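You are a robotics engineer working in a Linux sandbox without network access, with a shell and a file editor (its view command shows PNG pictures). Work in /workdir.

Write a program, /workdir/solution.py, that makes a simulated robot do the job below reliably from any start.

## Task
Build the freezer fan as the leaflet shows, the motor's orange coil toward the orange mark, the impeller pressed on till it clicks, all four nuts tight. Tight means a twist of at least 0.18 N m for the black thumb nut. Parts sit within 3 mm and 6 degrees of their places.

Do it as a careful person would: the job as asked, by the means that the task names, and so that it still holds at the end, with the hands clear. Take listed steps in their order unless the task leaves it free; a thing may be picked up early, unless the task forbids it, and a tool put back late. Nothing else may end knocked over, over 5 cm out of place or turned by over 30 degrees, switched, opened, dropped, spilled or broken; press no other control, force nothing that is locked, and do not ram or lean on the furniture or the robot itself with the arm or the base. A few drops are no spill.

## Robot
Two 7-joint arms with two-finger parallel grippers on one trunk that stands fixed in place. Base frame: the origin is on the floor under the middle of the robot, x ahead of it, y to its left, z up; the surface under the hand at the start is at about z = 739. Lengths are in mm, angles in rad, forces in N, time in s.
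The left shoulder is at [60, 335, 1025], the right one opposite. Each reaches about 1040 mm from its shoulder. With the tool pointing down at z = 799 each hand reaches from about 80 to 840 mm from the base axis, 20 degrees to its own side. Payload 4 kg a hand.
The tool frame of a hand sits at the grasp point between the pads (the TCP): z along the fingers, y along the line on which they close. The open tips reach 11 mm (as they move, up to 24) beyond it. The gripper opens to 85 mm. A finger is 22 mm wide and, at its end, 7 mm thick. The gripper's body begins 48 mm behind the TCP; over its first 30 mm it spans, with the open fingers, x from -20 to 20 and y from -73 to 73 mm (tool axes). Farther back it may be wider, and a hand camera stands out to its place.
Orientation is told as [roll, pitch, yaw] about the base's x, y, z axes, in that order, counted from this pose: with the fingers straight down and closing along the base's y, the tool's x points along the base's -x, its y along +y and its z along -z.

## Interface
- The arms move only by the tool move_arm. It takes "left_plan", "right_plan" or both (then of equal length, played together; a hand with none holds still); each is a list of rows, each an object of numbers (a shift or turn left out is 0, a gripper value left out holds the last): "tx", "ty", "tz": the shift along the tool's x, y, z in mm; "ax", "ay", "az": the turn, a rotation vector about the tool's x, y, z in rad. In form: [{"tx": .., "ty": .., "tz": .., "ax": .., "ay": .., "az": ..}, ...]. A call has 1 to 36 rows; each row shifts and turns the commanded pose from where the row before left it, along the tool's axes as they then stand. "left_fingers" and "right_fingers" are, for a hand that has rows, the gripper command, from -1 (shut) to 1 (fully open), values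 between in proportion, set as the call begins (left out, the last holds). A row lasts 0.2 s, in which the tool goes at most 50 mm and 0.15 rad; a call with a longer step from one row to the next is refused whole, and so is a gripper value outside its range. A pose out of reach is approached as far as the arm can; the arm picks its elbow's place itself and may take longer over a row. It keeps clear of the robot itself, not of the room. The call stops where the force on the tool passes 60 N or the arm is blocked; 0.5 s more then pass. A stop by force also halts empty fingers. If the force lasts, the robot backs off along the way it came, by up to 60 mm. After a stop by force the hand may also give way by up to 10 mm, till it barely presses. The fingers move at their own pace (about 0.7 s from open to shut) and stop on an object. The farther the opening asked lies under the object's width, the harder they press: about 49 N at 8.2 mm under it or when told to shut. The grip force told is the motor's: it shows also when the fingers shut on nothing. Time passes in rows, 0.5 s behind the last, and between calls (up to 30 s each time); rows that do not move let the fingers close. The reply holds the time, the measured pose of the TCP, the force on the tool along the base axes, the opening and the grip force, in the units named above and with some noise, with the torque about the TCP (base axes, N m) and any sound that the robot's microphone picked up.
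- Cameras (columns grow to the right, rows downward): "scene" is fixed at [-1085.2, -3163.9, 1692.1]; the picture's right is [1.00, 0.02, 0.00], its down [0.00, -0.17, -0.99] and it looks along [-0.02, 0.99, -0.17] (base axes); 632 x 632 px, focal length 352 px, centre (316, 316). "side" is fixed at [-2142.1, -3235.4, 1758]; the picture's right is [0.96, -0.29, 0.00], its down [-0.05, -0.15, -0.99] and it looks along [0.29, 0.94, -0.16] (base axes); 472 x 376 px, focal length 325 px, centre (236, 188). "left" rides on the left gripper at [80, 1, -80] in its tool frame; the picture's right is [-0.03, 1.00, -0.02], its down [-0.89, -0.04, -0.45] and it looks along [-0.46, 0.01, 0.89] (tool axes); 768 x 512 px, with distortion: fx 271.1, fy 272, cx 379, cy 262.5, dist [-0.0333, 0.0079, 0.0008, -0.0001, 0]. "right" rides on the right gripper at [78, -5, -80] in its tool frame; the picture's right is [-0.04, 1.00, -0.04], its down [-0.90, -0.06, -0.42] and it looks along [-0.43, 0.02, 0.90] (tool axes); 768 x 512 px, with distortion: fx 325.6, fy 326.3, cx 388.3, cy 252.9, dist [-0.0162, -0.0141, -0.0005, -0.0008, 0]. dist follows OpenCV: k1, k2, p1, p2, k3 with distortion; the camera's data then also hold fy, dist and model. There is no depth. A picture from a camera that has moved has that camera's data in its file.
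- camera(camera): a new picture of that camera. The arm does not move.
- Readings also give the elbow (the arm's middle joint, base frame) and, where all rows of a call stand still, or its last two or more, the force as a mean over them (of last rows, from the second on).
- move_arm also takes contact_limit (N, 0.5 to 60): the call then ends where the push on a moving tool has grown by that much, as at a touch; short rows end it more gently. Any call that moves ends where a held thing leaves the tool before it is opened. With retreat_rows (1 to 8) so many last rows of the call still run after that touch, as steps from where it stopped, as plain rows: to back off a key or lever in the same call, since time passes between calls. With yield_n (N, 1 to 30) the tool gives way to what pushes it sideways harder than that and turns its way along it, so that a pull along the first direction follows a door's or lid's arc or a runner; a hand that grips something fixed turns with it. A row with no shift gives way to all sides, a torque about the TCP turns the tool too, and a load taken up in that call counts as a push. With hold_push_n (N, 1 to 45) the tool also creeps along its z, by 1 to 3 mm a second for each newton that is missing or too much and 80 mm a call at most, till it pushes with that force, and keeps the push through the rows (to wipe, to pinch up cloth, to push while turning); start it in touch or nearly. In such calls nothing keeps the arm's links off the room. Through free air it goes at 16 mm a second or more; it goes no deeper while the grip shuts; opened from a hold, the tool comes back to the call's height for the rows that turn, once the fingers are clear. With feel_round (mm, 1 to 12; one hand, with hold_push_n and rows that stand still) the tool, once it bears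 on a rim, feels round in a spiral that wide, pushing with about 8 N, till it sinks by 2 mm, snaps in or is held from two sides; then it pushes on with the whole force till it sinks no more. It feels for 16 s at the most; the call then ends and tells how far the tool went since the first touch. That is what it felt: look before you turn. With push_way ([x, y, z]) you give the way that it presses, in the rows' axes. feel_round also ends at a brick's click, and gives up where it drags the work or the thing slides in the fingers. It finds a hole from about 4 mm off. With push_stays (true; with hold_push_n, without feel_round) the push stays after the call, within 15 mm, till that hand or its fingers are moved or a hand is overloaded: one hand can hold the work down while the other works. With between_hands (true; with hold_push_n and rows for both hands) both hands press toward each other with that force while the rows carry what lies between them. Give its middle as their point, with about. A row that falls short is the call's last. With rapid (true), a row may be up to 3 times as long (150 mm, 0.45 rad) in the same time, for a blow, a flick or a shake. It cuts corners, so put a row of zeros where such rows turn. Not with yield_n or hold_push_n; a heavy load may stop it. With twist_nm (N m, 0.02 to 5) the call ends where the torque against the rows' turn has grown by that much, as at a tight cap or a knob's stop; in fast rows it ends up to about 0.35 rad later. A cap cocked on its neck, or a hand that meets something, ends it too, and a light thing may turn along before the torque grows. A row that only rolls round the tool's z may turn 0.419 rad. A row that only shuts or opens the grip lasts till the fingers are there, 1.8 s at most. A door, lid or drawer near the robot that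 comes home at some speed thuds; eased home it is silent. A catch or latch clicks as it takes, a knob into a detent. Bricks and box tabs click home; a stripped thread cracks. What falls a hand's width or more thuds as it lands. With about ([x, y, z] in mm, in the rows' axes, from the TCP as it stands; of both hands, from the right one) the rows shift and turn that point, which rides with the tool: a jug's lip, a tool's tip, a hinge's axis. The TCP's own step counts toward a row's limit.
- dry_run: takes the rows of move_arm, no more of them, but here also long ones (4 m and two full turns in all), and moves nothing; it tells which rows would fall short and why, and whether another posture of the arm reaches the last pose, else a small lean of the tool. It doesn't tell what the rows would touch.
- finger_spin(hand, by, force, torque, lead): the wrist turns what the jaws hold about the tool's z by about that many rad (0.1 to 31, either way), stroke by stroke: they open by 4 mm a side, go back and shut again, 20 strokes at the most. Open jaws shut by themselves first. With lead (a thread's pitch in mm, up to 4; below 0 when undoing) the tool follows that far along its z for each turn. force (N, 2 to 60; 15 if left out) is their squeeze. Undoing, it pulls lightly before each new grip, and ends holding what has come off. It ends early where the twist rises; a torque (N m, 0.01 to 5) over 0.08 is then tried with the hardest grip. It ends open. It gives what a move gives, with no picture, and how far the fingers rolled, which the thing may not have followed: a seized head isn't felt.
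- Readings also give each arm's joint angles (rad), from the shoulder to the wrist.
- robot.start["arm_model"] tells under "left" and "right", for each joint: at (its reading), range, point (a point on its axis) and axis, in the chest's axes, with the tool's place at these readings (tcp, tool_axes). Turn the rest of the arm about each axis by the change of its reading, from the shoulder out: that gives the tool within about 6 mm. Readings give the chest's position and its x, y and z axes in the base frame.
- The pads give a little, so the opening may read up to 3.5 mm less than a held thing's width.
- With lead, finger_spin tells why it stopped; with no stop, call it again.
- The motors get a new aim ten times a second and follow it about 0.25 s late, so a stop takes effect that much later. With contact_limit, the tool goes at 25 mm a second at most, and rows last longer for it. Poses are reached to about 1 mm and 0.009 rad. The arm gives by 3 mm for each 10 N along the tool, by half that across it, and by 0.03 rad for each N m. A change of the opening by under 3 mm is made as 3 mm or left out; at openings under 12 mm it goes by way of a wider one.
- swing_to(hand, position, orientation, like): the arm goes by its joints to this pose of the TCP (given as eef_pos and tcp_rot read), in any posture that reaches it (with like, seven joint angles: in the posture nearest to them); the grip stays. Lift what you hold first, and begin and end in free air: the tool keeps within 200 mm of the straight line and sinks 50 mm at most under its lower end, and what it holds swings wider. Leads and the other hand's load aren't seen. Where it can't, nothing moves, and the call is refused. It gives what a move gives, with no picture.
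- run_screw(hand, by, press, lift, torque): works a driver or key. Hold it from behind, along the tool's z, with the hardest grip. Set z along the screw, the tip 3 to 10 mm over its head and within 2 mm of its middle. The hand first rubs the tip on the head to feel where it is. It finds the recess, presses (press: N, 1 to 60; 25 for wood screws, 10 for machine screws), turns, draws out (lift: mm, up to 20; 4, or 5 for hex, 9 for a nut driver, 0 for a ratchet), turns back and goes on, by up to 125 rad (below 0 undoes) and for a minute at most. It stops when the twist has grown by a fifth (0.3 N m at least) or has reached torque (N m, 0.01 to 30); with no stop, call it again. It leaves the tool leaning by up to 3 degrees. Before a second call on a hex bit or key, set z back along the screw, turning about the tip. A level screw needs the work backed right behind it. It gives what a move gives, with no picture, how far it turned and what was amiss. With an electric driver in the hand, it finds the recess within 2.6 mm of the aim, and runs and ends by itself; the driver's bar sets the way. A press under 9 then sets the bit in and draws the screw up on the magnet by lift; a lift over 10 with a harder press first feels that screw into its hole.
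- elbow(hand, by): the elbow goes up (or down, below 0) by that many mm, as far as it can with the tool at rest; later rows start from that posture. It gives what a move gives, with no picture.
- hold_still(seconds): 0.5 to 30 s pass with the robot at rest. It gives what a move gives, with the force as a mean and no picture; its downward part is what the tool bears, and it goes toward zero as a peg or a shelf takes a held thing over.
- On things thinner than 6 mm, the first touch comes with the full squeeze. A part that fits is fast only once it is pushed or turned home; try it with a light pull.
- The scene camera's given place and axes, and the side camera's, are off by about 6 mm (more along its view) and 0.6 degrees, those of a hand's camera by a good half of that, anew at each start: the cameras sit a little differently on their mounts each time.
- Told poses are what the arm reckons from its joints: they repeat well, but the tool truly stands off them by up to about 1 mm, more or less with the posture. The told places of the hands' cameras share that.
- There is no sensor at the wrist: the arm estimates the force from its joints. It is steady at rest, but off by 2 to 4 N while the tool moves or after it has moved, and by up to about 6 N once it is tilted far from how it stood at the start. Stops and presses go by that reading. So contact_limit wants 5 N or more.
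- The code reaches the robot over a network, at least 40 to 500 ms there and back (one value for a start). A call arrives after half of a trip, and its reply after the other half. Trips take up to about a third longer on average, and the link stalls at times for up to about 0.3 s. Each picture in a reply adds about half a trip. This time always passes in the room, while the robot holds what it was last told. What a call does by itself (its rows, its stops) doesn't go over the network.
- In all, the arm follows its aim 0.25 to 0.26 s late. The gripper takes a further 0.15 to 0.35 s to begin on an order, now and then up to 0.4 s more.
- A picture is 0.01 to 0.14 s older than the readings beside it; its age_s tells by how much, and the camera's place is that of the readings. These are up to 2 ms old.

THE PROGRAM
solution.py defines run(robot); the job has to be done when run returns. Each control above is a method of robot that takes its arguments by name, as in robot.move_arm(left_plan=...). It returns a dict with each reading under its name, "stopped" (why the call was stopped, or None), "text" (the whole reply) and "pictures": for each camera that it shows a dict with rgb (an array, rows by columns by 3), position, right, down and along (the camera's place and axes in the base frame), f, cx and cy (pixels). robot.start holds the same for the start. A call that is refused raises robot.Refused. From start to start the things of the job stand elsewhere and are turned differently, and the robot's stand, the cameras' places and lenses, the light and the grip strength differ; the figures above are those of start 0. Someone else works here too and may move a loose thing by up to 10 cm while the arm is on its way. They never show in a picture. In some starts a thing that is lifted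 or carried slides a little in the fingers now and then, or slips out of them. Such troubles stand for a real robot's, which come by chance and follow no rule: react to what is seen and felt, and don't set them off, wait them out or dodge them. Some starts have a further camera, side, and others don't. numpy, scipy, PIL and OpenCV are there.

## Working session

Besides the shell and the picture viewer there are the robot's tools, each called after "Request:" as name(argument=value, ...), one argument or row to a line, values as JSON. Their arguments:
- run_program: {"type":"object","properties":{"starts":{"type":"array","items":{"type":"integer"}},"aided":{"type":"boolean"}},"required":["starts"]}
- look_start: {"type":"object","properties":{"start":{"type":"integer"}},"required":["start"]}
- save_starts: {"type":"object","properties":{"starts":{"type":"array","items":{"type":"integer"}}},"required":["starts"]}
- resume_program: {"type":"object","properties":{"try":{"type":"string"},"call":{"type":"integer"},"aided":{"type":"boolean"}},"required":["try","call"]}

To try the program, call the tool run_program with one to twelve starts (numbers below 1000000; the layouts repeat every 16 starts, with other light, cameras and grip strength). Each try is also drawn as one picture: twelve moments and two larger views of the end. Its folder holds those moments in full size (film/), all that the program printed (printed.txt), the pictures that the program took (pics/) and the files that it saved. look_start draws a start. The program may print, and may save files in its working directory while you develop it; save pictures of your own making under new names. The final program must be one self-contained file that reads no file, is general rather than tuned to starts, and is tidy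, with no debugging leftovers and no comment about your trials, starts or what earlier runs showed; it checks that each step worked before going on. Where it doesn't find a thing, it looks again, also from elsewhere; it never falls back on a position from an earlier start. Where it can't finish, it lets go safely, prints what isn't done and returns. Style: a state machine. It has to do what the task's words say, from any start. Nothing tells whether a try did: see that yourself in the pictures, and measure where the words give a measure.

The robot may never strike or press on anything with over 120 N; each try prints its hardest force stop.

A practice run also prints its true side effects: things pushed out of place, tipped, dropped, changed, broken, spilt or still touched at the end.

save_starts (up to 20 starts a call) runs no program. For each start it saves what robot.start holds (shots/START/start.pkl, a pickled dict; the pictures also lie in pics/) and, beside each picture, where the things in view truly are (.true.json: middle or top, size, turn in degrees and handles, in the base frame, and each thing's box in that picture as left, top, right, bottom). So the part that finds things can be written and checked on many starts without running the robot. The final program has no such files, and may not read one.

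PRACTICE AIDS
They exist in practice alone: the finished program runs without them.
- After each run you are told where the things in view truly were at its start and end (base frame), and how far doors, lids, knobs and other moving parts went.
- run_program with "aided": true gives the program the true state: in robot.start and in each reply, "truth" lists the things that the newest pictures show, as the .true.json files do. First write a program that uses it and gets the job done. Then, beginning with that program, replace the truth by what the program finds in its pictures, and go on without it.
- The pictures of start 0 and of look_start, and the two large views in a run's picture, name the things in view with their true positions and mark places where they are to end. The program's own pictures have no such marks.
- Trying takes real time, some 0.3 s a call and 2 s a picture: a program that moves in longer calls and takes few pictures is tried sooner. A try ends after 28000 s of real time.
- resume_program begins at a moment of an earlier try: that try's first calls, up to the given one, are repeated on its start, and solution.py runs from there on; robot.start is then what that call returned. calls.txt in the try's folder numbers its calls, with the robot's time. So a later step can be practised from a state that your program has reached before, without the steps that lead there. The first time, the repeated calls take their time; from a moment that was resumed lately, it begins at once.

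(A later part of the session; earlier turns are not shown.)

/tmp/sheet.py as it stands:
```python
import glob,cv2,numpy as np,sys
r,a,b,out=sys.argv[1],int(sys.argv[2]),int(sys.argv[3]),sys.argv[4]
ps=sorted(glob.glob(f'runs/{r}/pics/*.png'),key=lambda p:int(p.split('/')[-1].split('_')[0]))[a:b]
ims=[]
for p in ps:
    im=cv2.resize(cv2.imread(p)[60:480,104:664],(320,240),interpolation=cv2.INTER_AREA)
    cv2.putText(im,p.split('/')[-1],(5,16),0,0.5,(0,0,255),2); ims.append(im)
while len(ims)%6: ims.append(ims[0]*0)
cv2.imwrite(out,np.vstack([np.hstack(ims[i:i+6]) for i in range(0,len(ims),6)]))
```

View /tmp/s406.png

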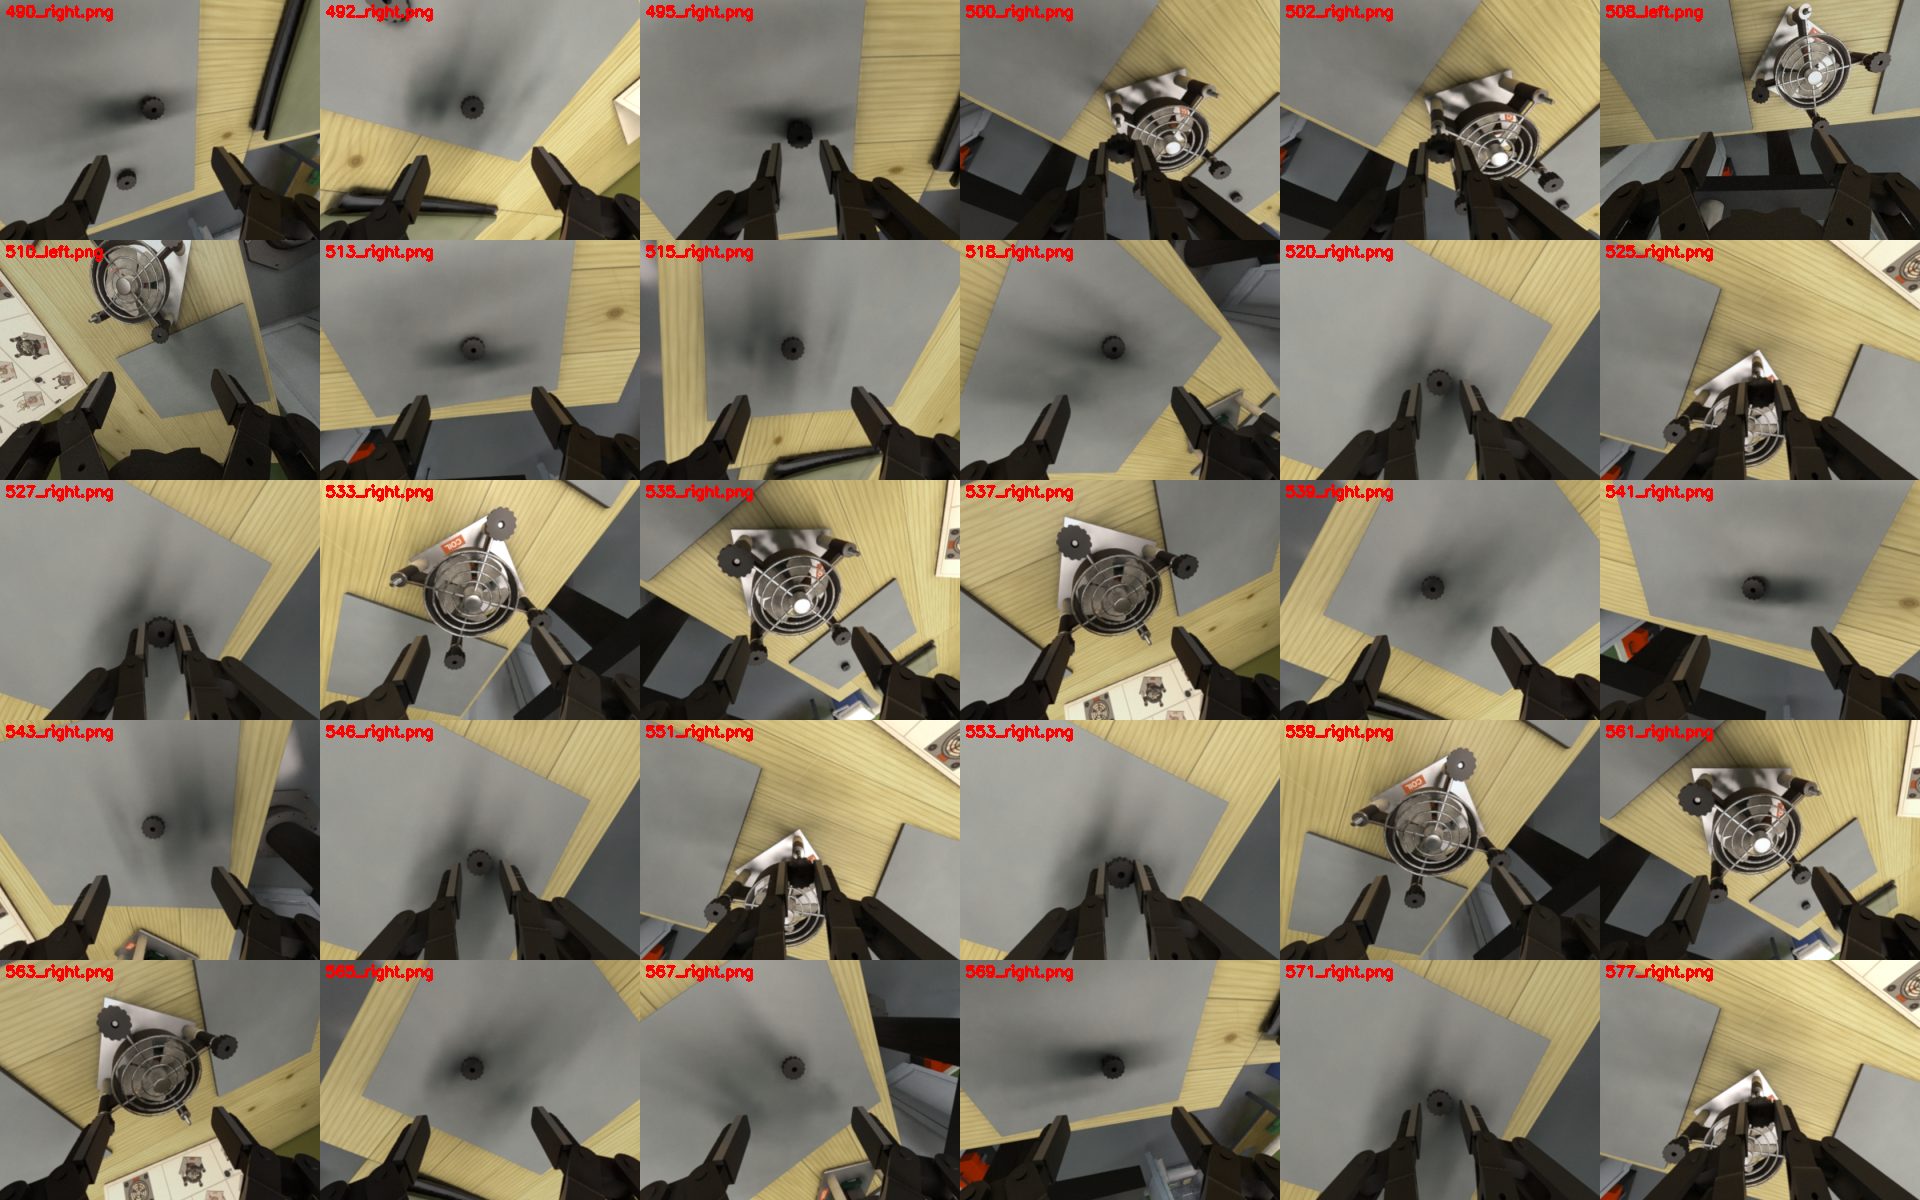

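View /tmp/s407.png

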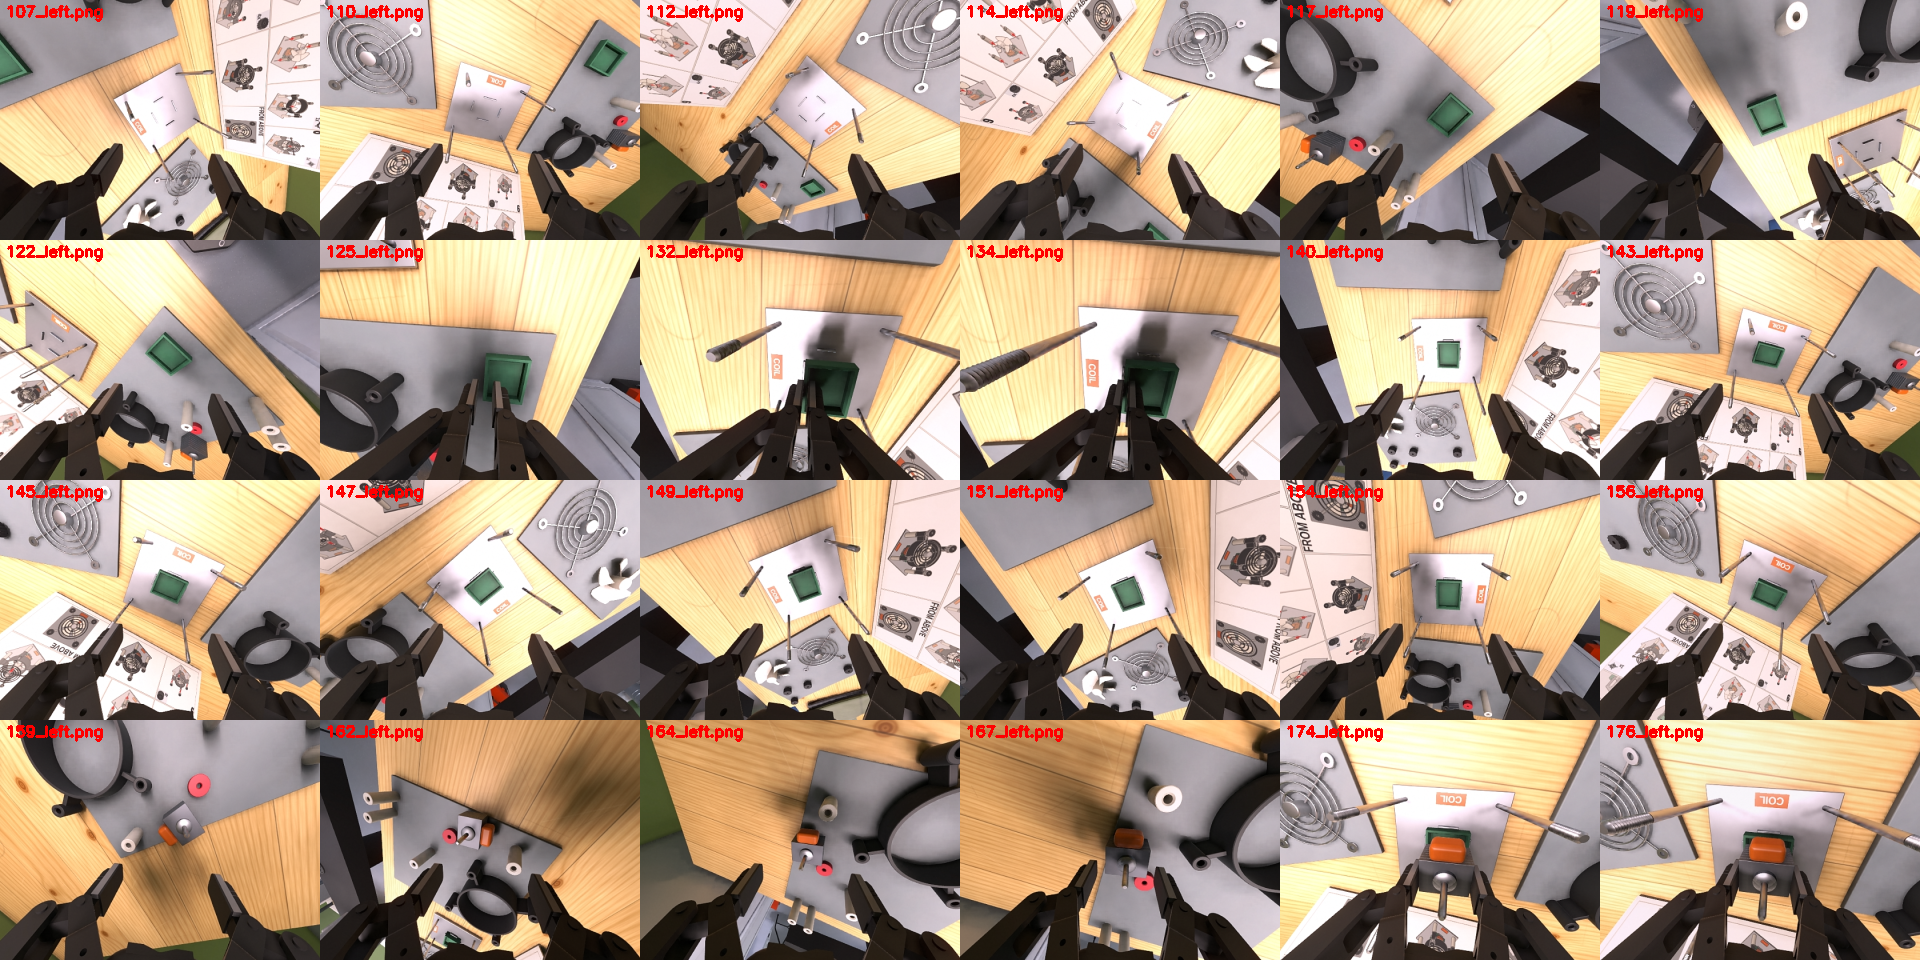

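Request:
run_program(
  starts=[417,418,421,424,427,431],
  aided=false,
)

```text
start 417: the program ran to its end; ended at 2294 s after 1046 calls; force stops 0; side effects: none; picture: runs/028_start417/film.png
truly, at the start (base frame, mm): fan base plate middle [643.0, -44.0, 786.0], turned -117.0 degrees; motor cushion middle [560.0, 314.0, 747.0], turned 125.0 degrees; fan motor middle [436.0, 205.0, 773.0], turned 106.0 degrees; drip ring middle [417.0, 364.0, 745.0], turned 111.0 degrees; fan shroud middle [648.0, 163.0, 758.0], turned 26.0 degrees; fan guard middle [663.0, -275.0, 748.0], turned 172.0 degrees; fan spacer middle [549.0, 160.0, 765.0], turned 37.0 degrees; fan spacer middle [775.0, 145.0, 755.0], turned 153.0 degrees; fan spacer middle [651.0, 269.0, 765.0], turned -134.0 degrees; fan spacer middle [506.0, 124.0, 765.0], turned -159.0 degrees; fan impeller middle [506.0, -239.0, 754.0], turned -154.0 degrees; black thumb nut middle [540.0, -361.0, 748.0], turned -160.0 degrees; black thumb nut middle [476.0, -450.0, 748.0], turned -177.0 degrees; black thumb nut middle [564.0, -424.0, 748.0], turned 65.0 degrees; black thumb nut middle [648.0, -445.0, 748.0], turned 168.0 degrees; fan motor board middle [574.0, 246.0, 736.0], turned -84.0 degrees
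truly, at the end (base frame, mm): fan base plate middle [566.0, -28.0, 786.0], turned -117.0 degrees; fan shroud middle [566.0, -28.0, 804.0], turned -27.0 degrees; fan guard middle [566.0, -28.0, 830.0], turned 153.0 degrees; fan spacer middle [486.0, -54.0, 762.0], turned -52.0 degrees; fan spacer middle [539.0, 53.0, 762.0], turned -137.0 degrees; black thumb nut middle [494.0, 152.0, 753.0], turned -151.0 degrees; cleaning cupboard first door middle [120.0, 516.0, 945.0], turned to 0.0 degrees (shut 0.0, open 95.0); fan guard board middle [580.0, -329.0, 736.0], turned -93.0 degrees; fan motor board middle [574.0, 246.0, 736.0], turned -84.0 degrees
truly, parts that move: cleaning cupboard first door turns from 0 (shut) to 95 (open) degrees: 0 at the start, 0 to 0 on the way, 0 at the end
base plate and 14 parts found
fan pulled within reach
cushion fitted
motor fitted
bring: the left arm stopped on its way: stopped in row 17 (left hand): the held thing left the tool; the commanded pose is now the measured one
drip ring fitted
impeller fitted
impeller clicked
spacer fitted
spacer fitted
spacer fitted
spacer fitted
bring: the left arm stopped on its way: stopped in row 6 (left hand): the held thing left the tool; the commanded pose is now the measured one
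shroud fitted
guard fitted
bring: the right arm stopped on its way: stopped in row 20 (right hand): the held thing left the tool; the commanded pose is now the measured one
pick: the hand met something on its way down
nut fitted
nut fitted
nut fitted
pick: the hand met something on its way down
pick: the hand met something on its way down
pick: the hand met something on its way down
pick: the hand met something on its way down
pick: the hand met something on its way down
pick: the hand met something on its way down
pick: the hand met something on its way down
pick: the hand met something on its way down
pick: the hand met something on its way down
pick: the hand met something on its way down
pick: the hand met something on its way down
pick: the hand met something on its way down
pick: the hand met something on its way down
pick: the hand met something on its way down
pick: the hand met something on its way down
Not done: 1 x nut not fitted, 4 x nut not tight

start 418: the program ran to its end; ended at 2823 s after 874 calls; force stops 0; side effects: none; picture: runs/028_start418/film.png
truly, at the start (base frame, mm): fan base plate middle [687.0, 88.0, 788.0], turned 8.0 degrees; motor cushion middle [482.0, 279.0, 749.0], turned -85.0 degrees; fan motor middle [532.0, 481.0, 774.0], turned -123.0 degrees; drip ring middle [579.0, 410.0, 747.0], turned -33.0 degrees; fan shroud middle [621.0, 263.0, 760.0], turned -27.0 degrees; fan guard middle [683.0, -150.0, 750.0], turned 161.0 degrees; fan spacer middle [586.0, 464.0, 766.0], turned -134.0 degrees; fan spacer middle [479.0, 486.0, 766.0], turned -176.0 degrees; fan spacer middle [718.0, 412.0, 766.0], turned 142.0 degrees; fan spacer middle [685.0, 469.0, 766.0], turned -80.0 degrees; fan impeller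 middle [541.0, -132.0, 756.0], turned -70.0 degrees; black thumb nut middle [635.0, -275.0, 749.0], turned -35.0 degrees; black thumb nut middle [466.0, -286.0, 749.0], turned 172.0 degrees; black thumb nut middle [468.0, -201.0, 749.0], turned -7.0 degrees; black thumb nut middle [642.0, -340.0, 749.0], turned 6.0 degrees; fan motor board middle [578.0, 370.0, 738.0], turned -85.0 degrees
truly, at the end (base frame, mm): fan base plate middle [592.0, 62.0, 788.0], turned -10.0 degrees; motor cushion middle [592.0, 62.0, 747.0], turned -11.0 degrees; fan motor middle [592.0, 55.0, 776.0], turned -11.0 degrees; fan shroud middle [593.0, 62.0, 805.0], turned 170.0 degrees; fan guard middle [592.0, 62.0, 831.0], turned 170.0 degrees; fan spacer middle [661.0, 110.0, 764.0], turned -145.0 degrees; fan spacer middle [523.0, 14.0, 764.0], turned 90.0 degrees; fan spacer middle [640.0, -7.0, 764.0], turned -146.0 degrees; fan impeller middle [593.0, 62.0, 805.0], turned -76.0 degrees; black thumb nut middle [545.0, 131.0, 833.0], turned -112.0 degrees; black thumb nut middle [640.0, -7.0, 833.0], turned 87.0 degrees; black thumb nut middle [523.0, 15.0, 833.0], turned -110.0 degrees; black thumb nut middle [661.0, 110.0, 833.0], turned -127.0 degrees; cleaning cupboard first door middle [153.0, 662.0, 947.0], turned to 0.0 degrees (shut 0.0, open 95.0); fan motor board middle [578.0, 370.0, 738.0], turned -85.0 degrees
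truly, parts that move: cleaning cupboard first door turns from 0 (shut) to 95 (open) degrees: 0 at the start, 0 to 0 on the way, 0 at the end
base plate and 13 parts found
fan pulled within reach
cushion fitted
motor fitted
drip ring fitted
impeller fitted
impeller clicked
spacer fitted
spacer fitted
spacer fitted
spacer fitted
shroud fitted
guard fitted
nut fitted
nut fitted
nut fitted
nut fitted
nut run down
nut run down
nut run down
nut run down
nut tightened with about 0.59 N m
nut tightened with about 0.45 N m
nut tightened with about 0.56 N m
nut tightened with about 0.58 N m
nut tightened with about 0.82 N m
nut tightened with about 0.58 N m
nut tightened with about 0.63 N m
nut tightened with about 0.81 N m
The fan is built.

start 421: the program ran to its end; ended at 2550 s after 806 calls; force stops 0; side effects: none; picture: runs/028_start421/film.png
truly, at the start (base frame, mm): fan base plate middle [577.0, 32.0, 784.0], turned 81.0 degrees; motor cushion middle [401.0, 258.0, 747.0], turned -96.0 degrees; fan motor middle [376.0, 389.0, 771.0], turned -143.0 degrees; drip ring middle [428.0, 425.0, 745.0], turned -101.0 degrees; fan shroud middle [520.0, 273.0, 757.0], turned 64.0 degrees; fan guard middle [608.0, -228.0, 748.0], turned 131.0 degrees; fan spacer middle [571.0, 372.0, 763.0], turned -113.0 degrees; fan spacer middle [646.0, 210.0, 763.0], turned -117.0 degrees; fan spacer middle [671.0, 365.0, 763.0], turned 129.0 degrees; fan spacer middle [473.0, 430.0, 763.0], turned -154.0 degrees; fan impeller middle [464.0, -162.0, 754.0], turned -43.0 degrees; black thumb nut middle [502.0, -258.0, 747.0], turned 52.0 degrees; black thumb nut middle [364.0, -295.0, 747.0], turned -130.0 degrees; black thumb nut middle [610.0, -357.0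, 747.0], turned 158.0 degrees; black thumb nut middle [410.0, -240.0, 747.0], turned -147.0 degrees; fan motor board middle [514.0, 328.0, 735.0], turned -96.0 degrees
truly, at the end (base frame, mm): fan base plate middle [573.0, 34.0, 784.0], turned 62.0 degrees; motor cushion middle [573.0, 34.0, 744.0], turned -118.0 degrees; fan motor middle [581.0, 30.0, 772.0], turned 62.0 degrees; drip ring middle [574.0, 34.0, 781.0], turned -155.0 degrees; fan shroud middle [573.0, 34.0, 801.0], turned 62.0 degrees; fan guard middle [573.0, 34.0, 825.0], turned 152.0 degrees; fan spacer middle [650.0, 57.0, 760.0], turned -139.0 degrees; fan spacer middle [596.0, -44.0, 760.0], turned -157.0 degrees; fan spacer middle [549.0, 112.0, 760.0], turned 79.0 degrees; fan spacer middle [495.0, 11.0, 760.0], turned 167.0 degrees; fan impeller middle [574.0, 34.0, 800.0], turned -43.0 degrees; black thumb nut middle [596.0, -44.0, 827.0], turned 98.0 degrees; black thumb nut middle [651.0, 58.0, 827.0], turned 168.0 degrees; black thumb nut middle [549.0, 112.0, 827.0], turned -133.0 degrees; black thumb nut middle [495.0, 11.0, 827.0], turned -101.0 degrees; cleaning cupboard first door middle [85.0, 602.0, 945.0], turned to 0.0 degrees (shut 0.0, open 95.0)
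truly, parts that move: cleaning cupboard first door turns from 0 (shut) to 95 (open) degrees: 0 at the start, 0 to 0 on the way, 0 at the end
base plate and 14 parts found
cushion fitted
motor fitted
drip ring fitted
impeller fitted
impeller clicked
spacer fitted
spacer fitted
spacer fitted
spacer fitted
shroud fitted
guard fitted
nut fitted
nut fitted
nut fitted
nut fitted
nut run down
nut run down
nut run down
nut run down
nut tightened with about 0.62 N m
nut tightened with about 0.55 N m
nut tightened with about 0.60 N m
nut tightened with about 0.54 N m
nut tightened with about 0.93 N m
nut tightened with about 0.79 N m
nut tightened with about 0.63 N m
nut tightened with about 0.87 N m
The fan is built.

start 424: the program ran to its end; ended at 2315 s after 900 calls; force stops 0; side effects: none; picture: runs/028_start424/film.png
truly, at the start (base frame, mm): fan base plate middle [722.0, -82.0, 785.0], turned -53.0 degrees; motor cushion middle [592.0, 139.0, 746.0], turned -92.0 degrees; fan motor middle [606.0, 213.0, 771.0], turned -119.0 degrees; drip ring middle [599.0, 342.0, 744.0], turned -31.0 degrees; fan shroud middle [728.0, 188.0, 757.0], turned 91.0 degrees; fan guard middle [708.0, -314.0, 747.0], turned 163.0 degrees; fan spacer middle [854.0, 196.0, 763.0], turned 118.0 degrees; fan spacer middle [676.0, 317.0, 763.0], turned 38.0 degrees; fan spacer middle [826.0, 290.0, 763.0], turned 27.0 degrees; fan spacer middle [562.0, 278.0, 763.0], turned -89.0 degrees; fan impeller middle [575.0, -259.0, 753.0], turned -17.0 degrees; black thumb nut middle [522.0, -392.0, 747.0], turned 44.0 degrees; black thumb nut middle [512.0, -445.0, 747.0], turned 147.0 degrees; black thumb nut middle [486.0, -375.0, 747.0], turned 38.0 degrees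; black thumb nut middle [667.0, -459.0, 747.0], turned -120.0 degrees; cleaning cupboard first door middle [316.0, 558.0, 945.0], turned to 0.0 degrees (shut 0.0, open 95.0)
truly, at the end (base frame, mm): fan base plate middle [611.0, -77.0, 785.0], turned -74.0 degrees; motor cushion middle [611.0, -78.0, 744.0], turned -74.0 degrees; fan motor middle [603.0, -80.0, 773.0], turned -74.0 degrees; fan shroud middle [611.0, -78.0, 802.0], turned 106.0 degrees; fan guard middle [612.0, -77.0, 827.0], turned -164.0 degrees; fan spacer middle [571.0, -151.0, 761.0], turned 3.0 degrees; fan spacer middle [538.0, -37.0, 761.0], turned -15.0 degrees; fan spacer middle [651.0, -5.0, 761.0], turned -30.0 degrees; fan spacer middle [683.0, -118.0, 761.0], turned 150.0 degrees; fan impeller middle [611.0, -78.0, 801.0], turned -23.0 degrees; black thumb nut middle [684.0, -117.0, 829.0], turned 24.0 degrees; black thumb nut middle [571.0, -150.0, 829.0], turned 127.0 degrees; black thumb nut middle [651.0, -5.0, 829.0], turned 34.0 degrees; black thumb nut middle [539.0, -37.0, 829.0], turned -134.0 degrees; cleaning cupboard first door middle [316.0, 558.0, 945.0], turned to 0.0 degrees (shut 0.0, open 95.0)
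truly, parts that move: cleaning cupboard first door turns from 0 (shut) to 95 (open) degrees: 0 at the start, 0 to 0 on the way, 0 at the end
base plate and 14 parts found
fan pulled within reach
cushion fitted
motor fitted
drip ring fitted
impeller fitted
impeller clicked
spacer fitted
spacer fitted
spacer fitted
spacer fitted
shroud fitted
guard fitted
nut fitted
nut fitted
nut fitted
nut fitted
nut run down
nut run down
nut run down
nut run down
nut tightened with about 0.54 N m
nut tightened with about 0.48 N m
nut tightened with about 0.48 N m
nut tightened with about 0.32 N m
nut tightened with about 0.39 N m
nut tightened with about 0.47 N m
nut tightened with about 0.52 N m
nut tightened with about 0.61 N m
The fan is built.

start 427: the program ran to its end; ended at 2898 s after 931 calls; force stops 0; side effects: none; picture: runs/028_start427/film.png
truly, at the start (base frame, mm): fan base plate middle [729.0, 92.0, 790.0], turned -1.0 degrees; motor cushion middle [528.0, 288.0, 752.0], turned -88.0 degrees; fan motor middle [515.0, 367.0, 778.0], turned 165.0 degrees; drip ring middle [639.0, 419.0, 750.0], turned 84.0 degrees; fan shroud middle [731.0, 310.0, 763.0], turned 136.0 degrees; fan guard middle [785.0, -137.0, 753.0], turned 28.0 degrees; fan spacer middle [564.0, 378.0, 770.0], turned 167.0 degrees; fan spacer middle [593.0, 475.0, 770.0], turned 178.0 degrees; fan spacer middle [687.0, 481.0, 770.0], turned -23.0 degrees; fan spacer middle [744.0, 441.0, 770.0], turned -10.0 degrees; fan impeller middle [595.0, -131.0, 760.0], turned -70.0 degrees; black thumb nut middle [563.0, -219.0, 753.0], turned 56.0 degrees; black thumb nut middle [538.0, -281.0, 753.0], turned -97.0 degrees; black thumb nut middle [708.0, -291.0, 753.0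], turned -142.0 degrees; black thumb nut middle [787.0, -279.0, 753.0], turned -48.0 degrees; fan motor board middle [630.0, 372.0, 741.0], turned -88.0 degrees
truly, at the end (base frame, mm): fan base plate middle [597.0, 53.0, 790.0], turned -20.0 degrees; fan motor middle [595.0, 45.0, 778.0], turned -20.0 degrees; drip ring middle [598.0, 52.0, 787.0], turned 27.0 degrees; fan shroud middle [598.0, 53.0, 808.0], turned 70.0 degrees; fan guard middle [597.0, 53.0, 833.0], turned 70.0 degrees; fan spacer middle [673.0, 88.0, 766.0], turned 136.0 degrees; fan spacer middle [633.0, -22.0, 766.0], turned -178.0 degrees; fan spacer middle [521.0, 18.0, 766.0], turned -82.0 degrees; fan impeller middle [598.0, 52.0, 807.0], turned -71.0 degrees; black thumb nut middle [522.0, 17.0, 835.0], turned 172.0 degrees; black thumb nut middle [672.0, 89.0, 835.0], turned -106.0 degrees; black thumb nut middle [561.0, 128.0, 835.0], turned -7.0 degrees; black thumb nut middle [633.0, -22.0, 835.0], turned 83.0 degrees; cleaning cupboard first door middle [211.0, 650.0, 950.0], turned to 0.0 degrees (shut 0.0, open 95.0)
truly, parts that move: cleaning cupboard first door turns from 0 (shut) to 95 (open) degrees: 0 at the start, 0 to 0 on the way, 0 at the end
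base plate and 14 parts found
fan pulled within reach
cushion fitted
motor fitted
drip ring fitted
impeller fitted
impeller clicked
spacer fitted
spacer fitted
spacer fitted
bring: the left arm stopped on its way: stopped in row 5 (left hand): the held thing left the tool; the commanded pose is now the measured one
spacer fitted
shroud fitted
guard fitted
nut fitted
inspect: the nut is not where it was seen
nut fitted
nut fitted
bring: the nut is not seen between the pads
bring: the nut is not seen between the pads
nut fitted
nut run down
nut run down
nut run down
nut run down
nut tightened with about 0.53 N m
nut tightened with about 0.50 N m
nut tightened with about 0.47 N m
nut tightened with about 0.62 N m
nut tightened with about 0.70 N m
nut tightened with about 0.82 N m
nut tightened with about 0.75 N m
nut tightened with about 0.67 N m
The fan is built.

start 431: the program ran to its end; ended at 2416 s after 897 calls; force stops 0; side effects: none; picture: runs/028_start431/film.png
truly, at the start (base frame, mm): fan base plate middle [584.0, 9.0, 797.0], turned 134.0 degrees; motor cushion middle [434.0, 348.0, 757.0], turned -161.0 degrees; fan motor middle [367.0, 334.0, 783.0], turned -160.0 degrees; drip ring middle [389.0, 430.0, 755.0], turned 22.0 degrees; fan shroud middle [633.0, 261.0, 768.0], turned -176.0 degrees; fan guard middle [620.0, -263.0, 758.0], turned 14.0 degrees; fan spacer middle [437.0, 257.0, 775.0], turned -129.0 degrees; fan spacer middle [472.0, 207.0, 775.0], turned -73.0 degrees; fan spacer middle [529.0, 370.0, 775.0], turned -2.0 degrees; fan spacer middle [454.0, 150.0, 750.0], turned -1.0 degrees; fan impeller middle [456.0, -255.0, 764.0], turned 68.0 degrees; black thumb nut middle [501.0, -425.0, 758.0],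 turned -113.0 degrees; black thumb nut middle [435.0, -366.0, 758.0], turned 61.0 degrees; black thumb nut middle [427.0, -394.0, 758.0], turned -62.0 degrees; black thumb nut middle [694.0, -381.0, 758.0], turned -159.0 degrees; fan motor board middle [494.0, 311.0, 745.0], turned -91.0 degrees
truly, at the end (base frame, mm): fan base plate middle [581.0, 13.0, 797.0], turned 114.0 degrees; fan motor middle [589.0, 15.0, 784.0], turned 113.0 degrees; drip ring middle [581.0, 12.0, 794.0], turned -45.0 degrees; fan shroud middle [581.0, 12.0, 815.0], turned -156.0 degrees; fan guard middle [581.0, 12.0, 841.0], turned 24.0 degrees; fan spacer middle [662.0, -19.0, 772.0], turned -163.0 degrees; fan spacer middle [612.0, 93.0, 772.0], turned -97.0 degrees; fan spacer middle [500.0, 44.0, 772.0], turned 157.0 degrees; fan impeller middle [582.0, 12.0, 814.0], turned 57.0 degrees; black thumb nut middle [501.0, 44.0, 843.0], turned 11.0 degrees; black thumb nut middle [550.0, -68.0, 843.0], turned 72.0 degrees; black thumb nut middle [661.0, -18.0, 843.0], turned 47.0 degrees; black thumb nut middle [612.0, 93.0, 843.0], turned -50.0 degrees; cleaning cupboard first door middle [42.0, 562.0, 954.0], turned to 0.0 degrees (shut 0.0, open 95.0); fan motor board middle [494.0, 311.0, 745.0], turned -91.0 degrees; fan guard board middle [546.0, -300.0, 745.0], turned -70.0 degrees
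truly, parts that move: cleaning cupboard first door turns from 0 (shut) to 95 (open) degrees: 0 at the start, 0 to 0 on the way, 0 at the end
base plate and 14 parts found
cushion fitted
motor fitted
drip ring fitted
impeller fitted
impeller clicked
spacer fitted
spacer fitted
spacer fitted
spacer fitted
shroud fitted
guard fitted
nut fitted
nut fitted
nut fitted
nut fitted
nut run down
nut run down
nut run down
nut run down
nut tightened with about 0.37 N m
nut tightened with about 0.32 N m
nut tightened with about 0.42 N m
nut tightened with about 0.42 N m
nut tightened with about 0.36 N m
nut tightened with about 0.37 N m
nut tightened with about 0.42 N m
nut tightened with about 0.49 N m
The fan is built.
```

```bash
cd /workdir && n=$(ls runs/028_start417/pics/*.png | wc -l); echo $n; python /tmp/sheet.py 028_start417 $((n-18)) $n /tmp/s417.png; tail -32 runs/028_start417/calls.txt | tr '\n' ';'; cat src/i_grasp.py src/k_plans.py
```

```text
394
1015 2228.8 s camera;1016 2232.8 s move_arm;1017 2233.1 s camera;1018 2236.5 s move_arm;1019 2236.6 s camera;1020 2241.2 s move_arm;1021 2241.3 s camera;1022 2245.9 s move_arm;1023 2246.0 s camera;1024 2250.5 s move_arm;1025 2250.6 s camera;1026 2251.8 s move_arm;1027 2253.7 s move_arm;1028 2255.0 s move_arm;1029 2257.6 s move_arm;1030 2257.7 s camera;1031 2262.1 s move_arm;1032 2262.2 s camera;1033 2266.2 s move_arm;1034 2266.3 s camera;1035 2269.7 s move_arm;1036 2269.8 s camera;1037 2274.2 s move_arm;1038 2274.3 s camera;1039 2278.9 s move_arm;1040 2279.0 s camera;1041 2283.5 s move_arm;1042 2283.6 s camera;1043 2284.8 s move_arm;1044 2286.1 s move_arm;1045 2288.9 s elbow;1046 2294.1 s move_arm;# ------------------------------------------------------------------------------------------ grasps

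INSETS = {8.0: 0.0, 4.5: 0.15, 3.0: 0.6, 1.7: 1.5}  # how far a pinch lies in from the pads' tips, and its cost
SHIFTS = {0.0: 0.0, 4.0: 0.25, -4.0: 0.25, 7.5: 0.8, -7.5: 0.8}  # how far it lies off the pads' middle
STEEPEST_LEAN = 1.12
CARRY_COST = 3.0

Holds = namedtuple("Holds", "tools widths costs")


@cache
def holds_of(model):
    """All ways to hold a part: the tool's poses in the part's frame, the widths there and the costs."""
    found = []
    for (middle, axis, width, reluctance), side in itertools.product(model.pinches, (1, -1)):
        hand = np.vstack([hand_cloud(round(width + gap)) for gap in (3, SLACK)])
        ahead = X if abs(axis[2]) > 0.9 else -Z
        for angle, inset in itertools.product(np.arange(ROUND) * TAU / ROUND, INSETS):
            fingers = turn(axis * angle) @ ahead
            pinch = pose_of(middle, np.c_[np.cross(side * axis, fingers), side * axis, fingers])
            tools = [pinch @ pose_of((shift, 0, inset - tip_reach(width))) for shift in SHIFTS]
            near = hand[model.distance(apply(tools[0], hand)) < 8]
            found += [(tool, width, reluctance + INSETS[inset] + cost) for tool, cost in zip(tools, SHIFTS.values())
                      if (model.distance(apply(tool, near)) > 0).all()]
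    return Holds(*map(np.array, zip(*found)))


@cache
def gripping_cloud(width):
    """The room that the hand takes while it closes on a thing; the corners of the finger tips come first."""
    tips = np.c_[corners_of(11, width / 2 + 4), np.full(4, tip_reach(width))]
    closed = hand_cloud(width)
    return np.vstack([tips, closed[closed[:, 2] > 10], hand_cloud(width + SLACK)])


class Site:
    """A pose of a part, and for each arm and hold the ways to have the hand there."""

    def __init__(self, part, terrain, arms, lift=90.0, lean_cost=1.0, turns=None):
        self.part, self.terrain, self.holds, self.checked = part, terrain, holds_of(part.model), set()
        self.bases = part.pose @ (part.model.turns if turns is None else turns)
        upward = np.einsum("ti,hij->htj", self.bases[:, 2, :3], self.holds.tools[:, :3, :3])
        hold, base = np.nonzero((upward[..., 2] < -np.cos(STEEPEST_LEAN)) & (np.abs(upward[..., 1]) < 0.22))
        tools = self.bases[base] @ self.holds.tools[hold]
        cost = lean_cost * lean_of(tools) + 4 * np.abs(tools[:, 2, 1])
        for width in np.unique(self.holds.widths):
            alike = self.holds.widths[hold] == width
            cost[alike] += np.where(terrain.depth(tools[alike], gripping_cloud(round(width))[:4], 0) > -1, np.inf, 0)
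        hold, base, tools, cost = (values[np.isfinite(cost)] for values in (hold, base, tools, cost))
        self.costs = {}
        for arm in arms:
            stretch, bend, _, twist, _ = arm.posture(tools)
            strain = 0.03 * twist ** 2 + np.abs(stretch - 520) / 1000 + 2 * np.maximum(0.6 - bend, 0)
            self.costs[arm] = np.full(upward.shape[:2], np.inf, np.float32)
            self.costs[arm][hold, base] = np.where(arm.reaches(tools, lift), cost + strain, np.inf)
        self.least = {arm: costs.min(1) for arm, costs in self.costs.items()}

    def check(self, hold):
        """Adds to a hold's costs what the whole hand meets in the terrain; this is slow, so it waits till needed."""
        if hold not in self.checked:
            self.checked.add(hold)
            open_ways = np.isfinite([costs[hold] for costs in self.costs.values()]).any(0)
            tools = self.bases[open_ways] @ self.holds.tools[hold]
            cloud = gripping_cloud(round(self.holds.widths[hold]))
            extra = sum(np.where(self.terrain.depth(tools, cloud, margin) > -1, cost, 0)
                        for margin, cost in ((1.5, np.inf), (4.5, 0.8), (12, 0.25)))
            for arm, costs in self.costs.items():
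                costs[hold, open_ways] += extra
                self.least[arm][hold] = costs[hold].min()

    def base(self, arm, hold):
        """The one of the part's like poses in which the arm has that hold most easily."""
        return self.bases[self.costs[arm][hold].argmin()]


@dataclass
class Carry:
    """One move of a part in one grip; `load` is the part in the tool's frame."""
    arm: Arm
    load: Part
    width: float
    origin: np.ndarray
    target: np.ndarray
    cost: float
    to_seat: bool = False
    skew: float = 0.0  # by so much the closing fingers turn the part about the vertical

    def tool_at(self, pose, above=0.0):
        return raised(pose @ inverse(self.load.pose), above)

    @property
    def held(self):
        return self.load.moved(self.arm.pose)

    @property
    def way_left(self):
        return self.held.middle[2] - Part(self.load.model, self.target).middle[2]


def best_carry(source, target, bias):
    """The cheapest carry between two sites, or None; `bias` gives further costs of each arm's holds."""
    holds, arms = source.holds, list(bias)
    while True:
        totals = np.array([holds.costs + bias[arm] + source.least[arm] + target.least[arm] for arm in arms])
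        side, hold = np.unravel_index(totals.argmin(), totals.shape)
        if np.isinf(totals.min()):
            return None
        if hold in source.checked and hold in target.checked:
            arm, load = arms[side], Part(source.part.model, inverse(holds.tools[hold]))
            return Carry(arm, load, holds.widths[hold], source.base(arm, hold), target.base(arm, hold), totals.min())
        source.check(hold)
        target.check(hold)


def first_carry(source, stopovers, seats, bias):
    """The first carry of the cheapest chain from the source to a seat, or None."""
    sites, carries = [source, *stopovers, *seats], {}
    first_seat = len(sites) - len(seats)
    costs = np.full((len(sites), len(sites)), np.inf)
    for a, b in itertools.product(range(first_seat), range(1, len(sites))):
        hoped = [source.holds.costs + sites[a].least[arm] + sites[b].least[arm] for arm in bias]
        costs[a, b] = CARRY_COST + np.min(hoped)
    while True:
        totals, before = dijkstra(costs, indices=0, return_predecessors=True)
        chain = [first_seat + int(totals[first_seat:].argmin())]
        if np.isinf(totals[chain[0]]):
            return None
        while chain[0]:
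            chain.insert(0, int(before[chain[0]]))
        unchecked = [leg for leg in itertools.pairwise(chain) if leg not in carries]
        if not unchecked:
            return replace(carries[0, chain[1]], to_seat=len(chain) == 2)
        for a, b in unchecked:
            carries[a, b] = best_carry(sites[a], sites[b], bias)
            costs[a, b] = CARRY_COST + carries[a, b].cost if carries[a, b] else np.inf


# ------------------------------------------------------------------------------------------- plans

UPRIGHT_REACH = 695.0  # so far from its shoulder a hand can stand straight over a nut
CROSSING = 15.0  # a hand that reaches farther across the fan's middle leaves the other one little room


def gap_between(part, other):
    """The least gap between a part, at its place or on its way straight up from there, and another."""
    column = part.cloud[::7] + np.arange(0, 61, 15)[:, None, None] * Z
    return other.model.distance(apply(inverse(other.pose), column)).min()


def plan_carry(scene, part, skew, bias):
    """The next carry of a part: to its seat if it is due, by way of a free spot if need be; else out of the way."""
    model, arms = part.model, list(bias)
    sunk = float(np.clip(scene.bench.floor[MAP.index(part.middle)] - part.foot, -2, 2))
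    source, terrain = Site(part.turned(Z * skew), scene.terrain(part, sunk), arms), scene.terrain(part)
    any_yaw = np.array([spun(TAU * k / ROUND) for k in range(ROUND)])
    steps = [step for step in scene.due if step.kind == model.name]
    free = [step for step in steps
            if all(gap_between(scene.seat(step), other) > 1.5 for other in scene.loose if other is not part)]
    seats = [Site(scene.seat(step), terrain, arms, STUD_TOP + 20 - step.height, 2.0,
                  any_yaw if step is IMPELLER else None) for step in free]
    if steps and not seats:
        return None
    direct = first_carry(source, [], seats, bias) if seats else None
    if direct and direct.cost < 2 * CARRY_COST:
        return direct
    stopovers = [Site(Part(model, model.lying(rest, yaw, spot)), terrain, arms)
                 for spot in scene.free_spots(part) for rest in model.faces[:1 if part.upright else None]
                 for yaw in np.arange(0, model.sector(rest), PI / 3)]
    if seats:
        return first_carry(source, stopovers, seats, bias)
    aside = first_carry(source, [], stopovers, bias) if stopovers else None
    return aside and replace(aside, to_seat=False)


def overreach(studs, arms, crossing=np.inf):
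    """By how much the worst stud lies beyond upright reach, if a hand may cross the fan's middle only so far."""
    beside = studs[..., 1] - studs[..., 1].mean(-1, keepdims=True)
    spans = [np.where(arm.side * beside > -crossing, norm(studs[..., :2] - arm.shoulder[:2]), np.inf) for arm in arms]
    return np.min(spans, 0).max(-1) - UPRIGHT_REACH


def studs_of(plate, height=0.0):
    return apply(plate.pose, np.c_[STUDS, np.full(4, height)] * plate.model.scale)


def nearer_place(scene, arms, margin):
    """The plate's pose after the short pull that brings all studs within reach, clear of the boards and the parts."""
    plate = scene.plate
    room = room_in(scene.bench.top & ~scene.bench.boards & ~footprint(scene.loose))
    rim, best = frame(79, 79, 0, step=8)[:, :3] * plate.model.scale, (np.inf, None)
    shifts = np.array(list(itertools.product(np.arange(-200, 1, 8.0), np.arange(-120, 121, 8.0), [0])))
    for yaw in np.linspace(-0.4, 0.4, 9):
        gaps = np.array([room[MAP.index(apply(plate.pose @ spun(share * yaw), rim) + share * shifts[:, None])].min(1)
                         for share in np.linspace(0.1, 1, 10)])
        crowding = np.maximum(12 - gaps, 0) ** 2
        beyond = overreach(studs_of(Part(plate.model, plate.pose @ spun(yaw))) + shifts[:, None], arms, CROSSING)
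        costs = (norm(shifts) + 150 * abs(yaw) + 12 * np.maximum(beyond + margin, 0)
                 + 3 * crowding.mean(0) + crowding[-1] + 300 * (gaps == 0).sum(0))
        if costs.min() < best[0]:
            best = costs.min(), pose_of(shifts[costs.argmin()]) @ plate.pose @ spun(yaw)
    return best[1]


def plan_slide(scene, goal, bias):
    """The carry that slides the fan till the plate has the goal's pose; `bias` gives a model's further costs."""
    handle = scene.placed(GUARD) if GUARD in scene.fitted else scene.plate
    terrain, costs = scene.terrain(GUARD if GUARD in scene.fitted else handle), bias(handle.model)
    ends = handle, handle.moved(goal @ inverse(scene.plate.pose))
    return best_carry(*(Site(end, terrain, list(costs), 50, turns=pose_of()[None]) for end in ends), costs)


def plan_poke(point, arms):
    """The arm and the pose, as upright as can be, that set the shut finger tips on a point."""
    options = []
    for arm in arms:
        tools = stances(arm, point) @ pose_of(-Z * tip_reach(0))
        posture = arm.posture(tools)
        costs = 10 * lean_of(tools) + 0.03 * posture.twist ** 2 + posture.stretch / 200 + 0.4 * arm.parked
        options += [(cost, arm, tool) for cost, tool, able in zip(costs, tools, arm.reaches(tools, 60)) if able]
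    if not options:
        raise Setback("no hand reaches the spot to press")
    return min(options, key=lambda option: option[0])[1:]


def over_nut(arm, nut, roll=PI):
    """The upright pose with the pads around a nut's wheel."""
    return arm.stance(nut.pose[:3, 3] + Z * (4.5 + tip_reach(2 * nut.model.radius)), roll)


def steadying_holds(site, pivot, holder, spinner, swept):
    """The poses, each after its cost, in which the holder's pads keep the site's nut from circling the pivot."""
    holds = np.flatnonzero((site.holds.costs < 0.2) & np.isfinite(site.least[holder]))
    for hold in holds:
        site.check(hold)
    costs = site.costs[holder][holds] + site.holds.costs[holds, None]
    hold, base = np.nonzero(np.isfinite(costs))
    tools = site.bases[base] @ site.holds.tools[holds[hold]]
    gaps, slants = clearances(holder, tools, spinner, swept), np.abs(tools[:, :3, 1] @ unit(site.part.middle - pivot))
    return [(cost + max(55 - gap, 0) / 15 + 3 * slant ** 2, tool)
            for cost, gap, slant, tool in zip(costs[hold, base], gaps, slants, tools) if gap > 12 and slant < 0.6]


def plan_tightening(scene, step, arms):
    """Which hand spins a nut, which one steadies the fan by another nut, and in what pose; or None."""
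    nut, options = scene.placed(step), []
    sites = [Site(scene.placed(other), scene.terrain(other), arms, 40, 0.3) for other in NUTS if other is not step]
    for (spinner, holder), site in itertools.product((arms, arms[::-1]), sites):
        grip = over_nut(spinner, nut)
        if spinner.reaches(grip, 30):
            swept = np.array([*spinner.route(spinner.home, raised(grip, 30), 45),
                              *(over_nut(spinner, nut, roll) for roll in np.arange(16) * TAU / 16)])
            ease = norm(site.part.middle - nut.middle) / 100 - spinner.posture(grip).stretch / 200
            options += [(cost - ease, spinner, holder, tool)
                        for cost, tool in steadying_holds(site, nut.middle, holder, spinner, swept)]
    return min(options, key=lambda option: option[0])[1:] if options else None
```

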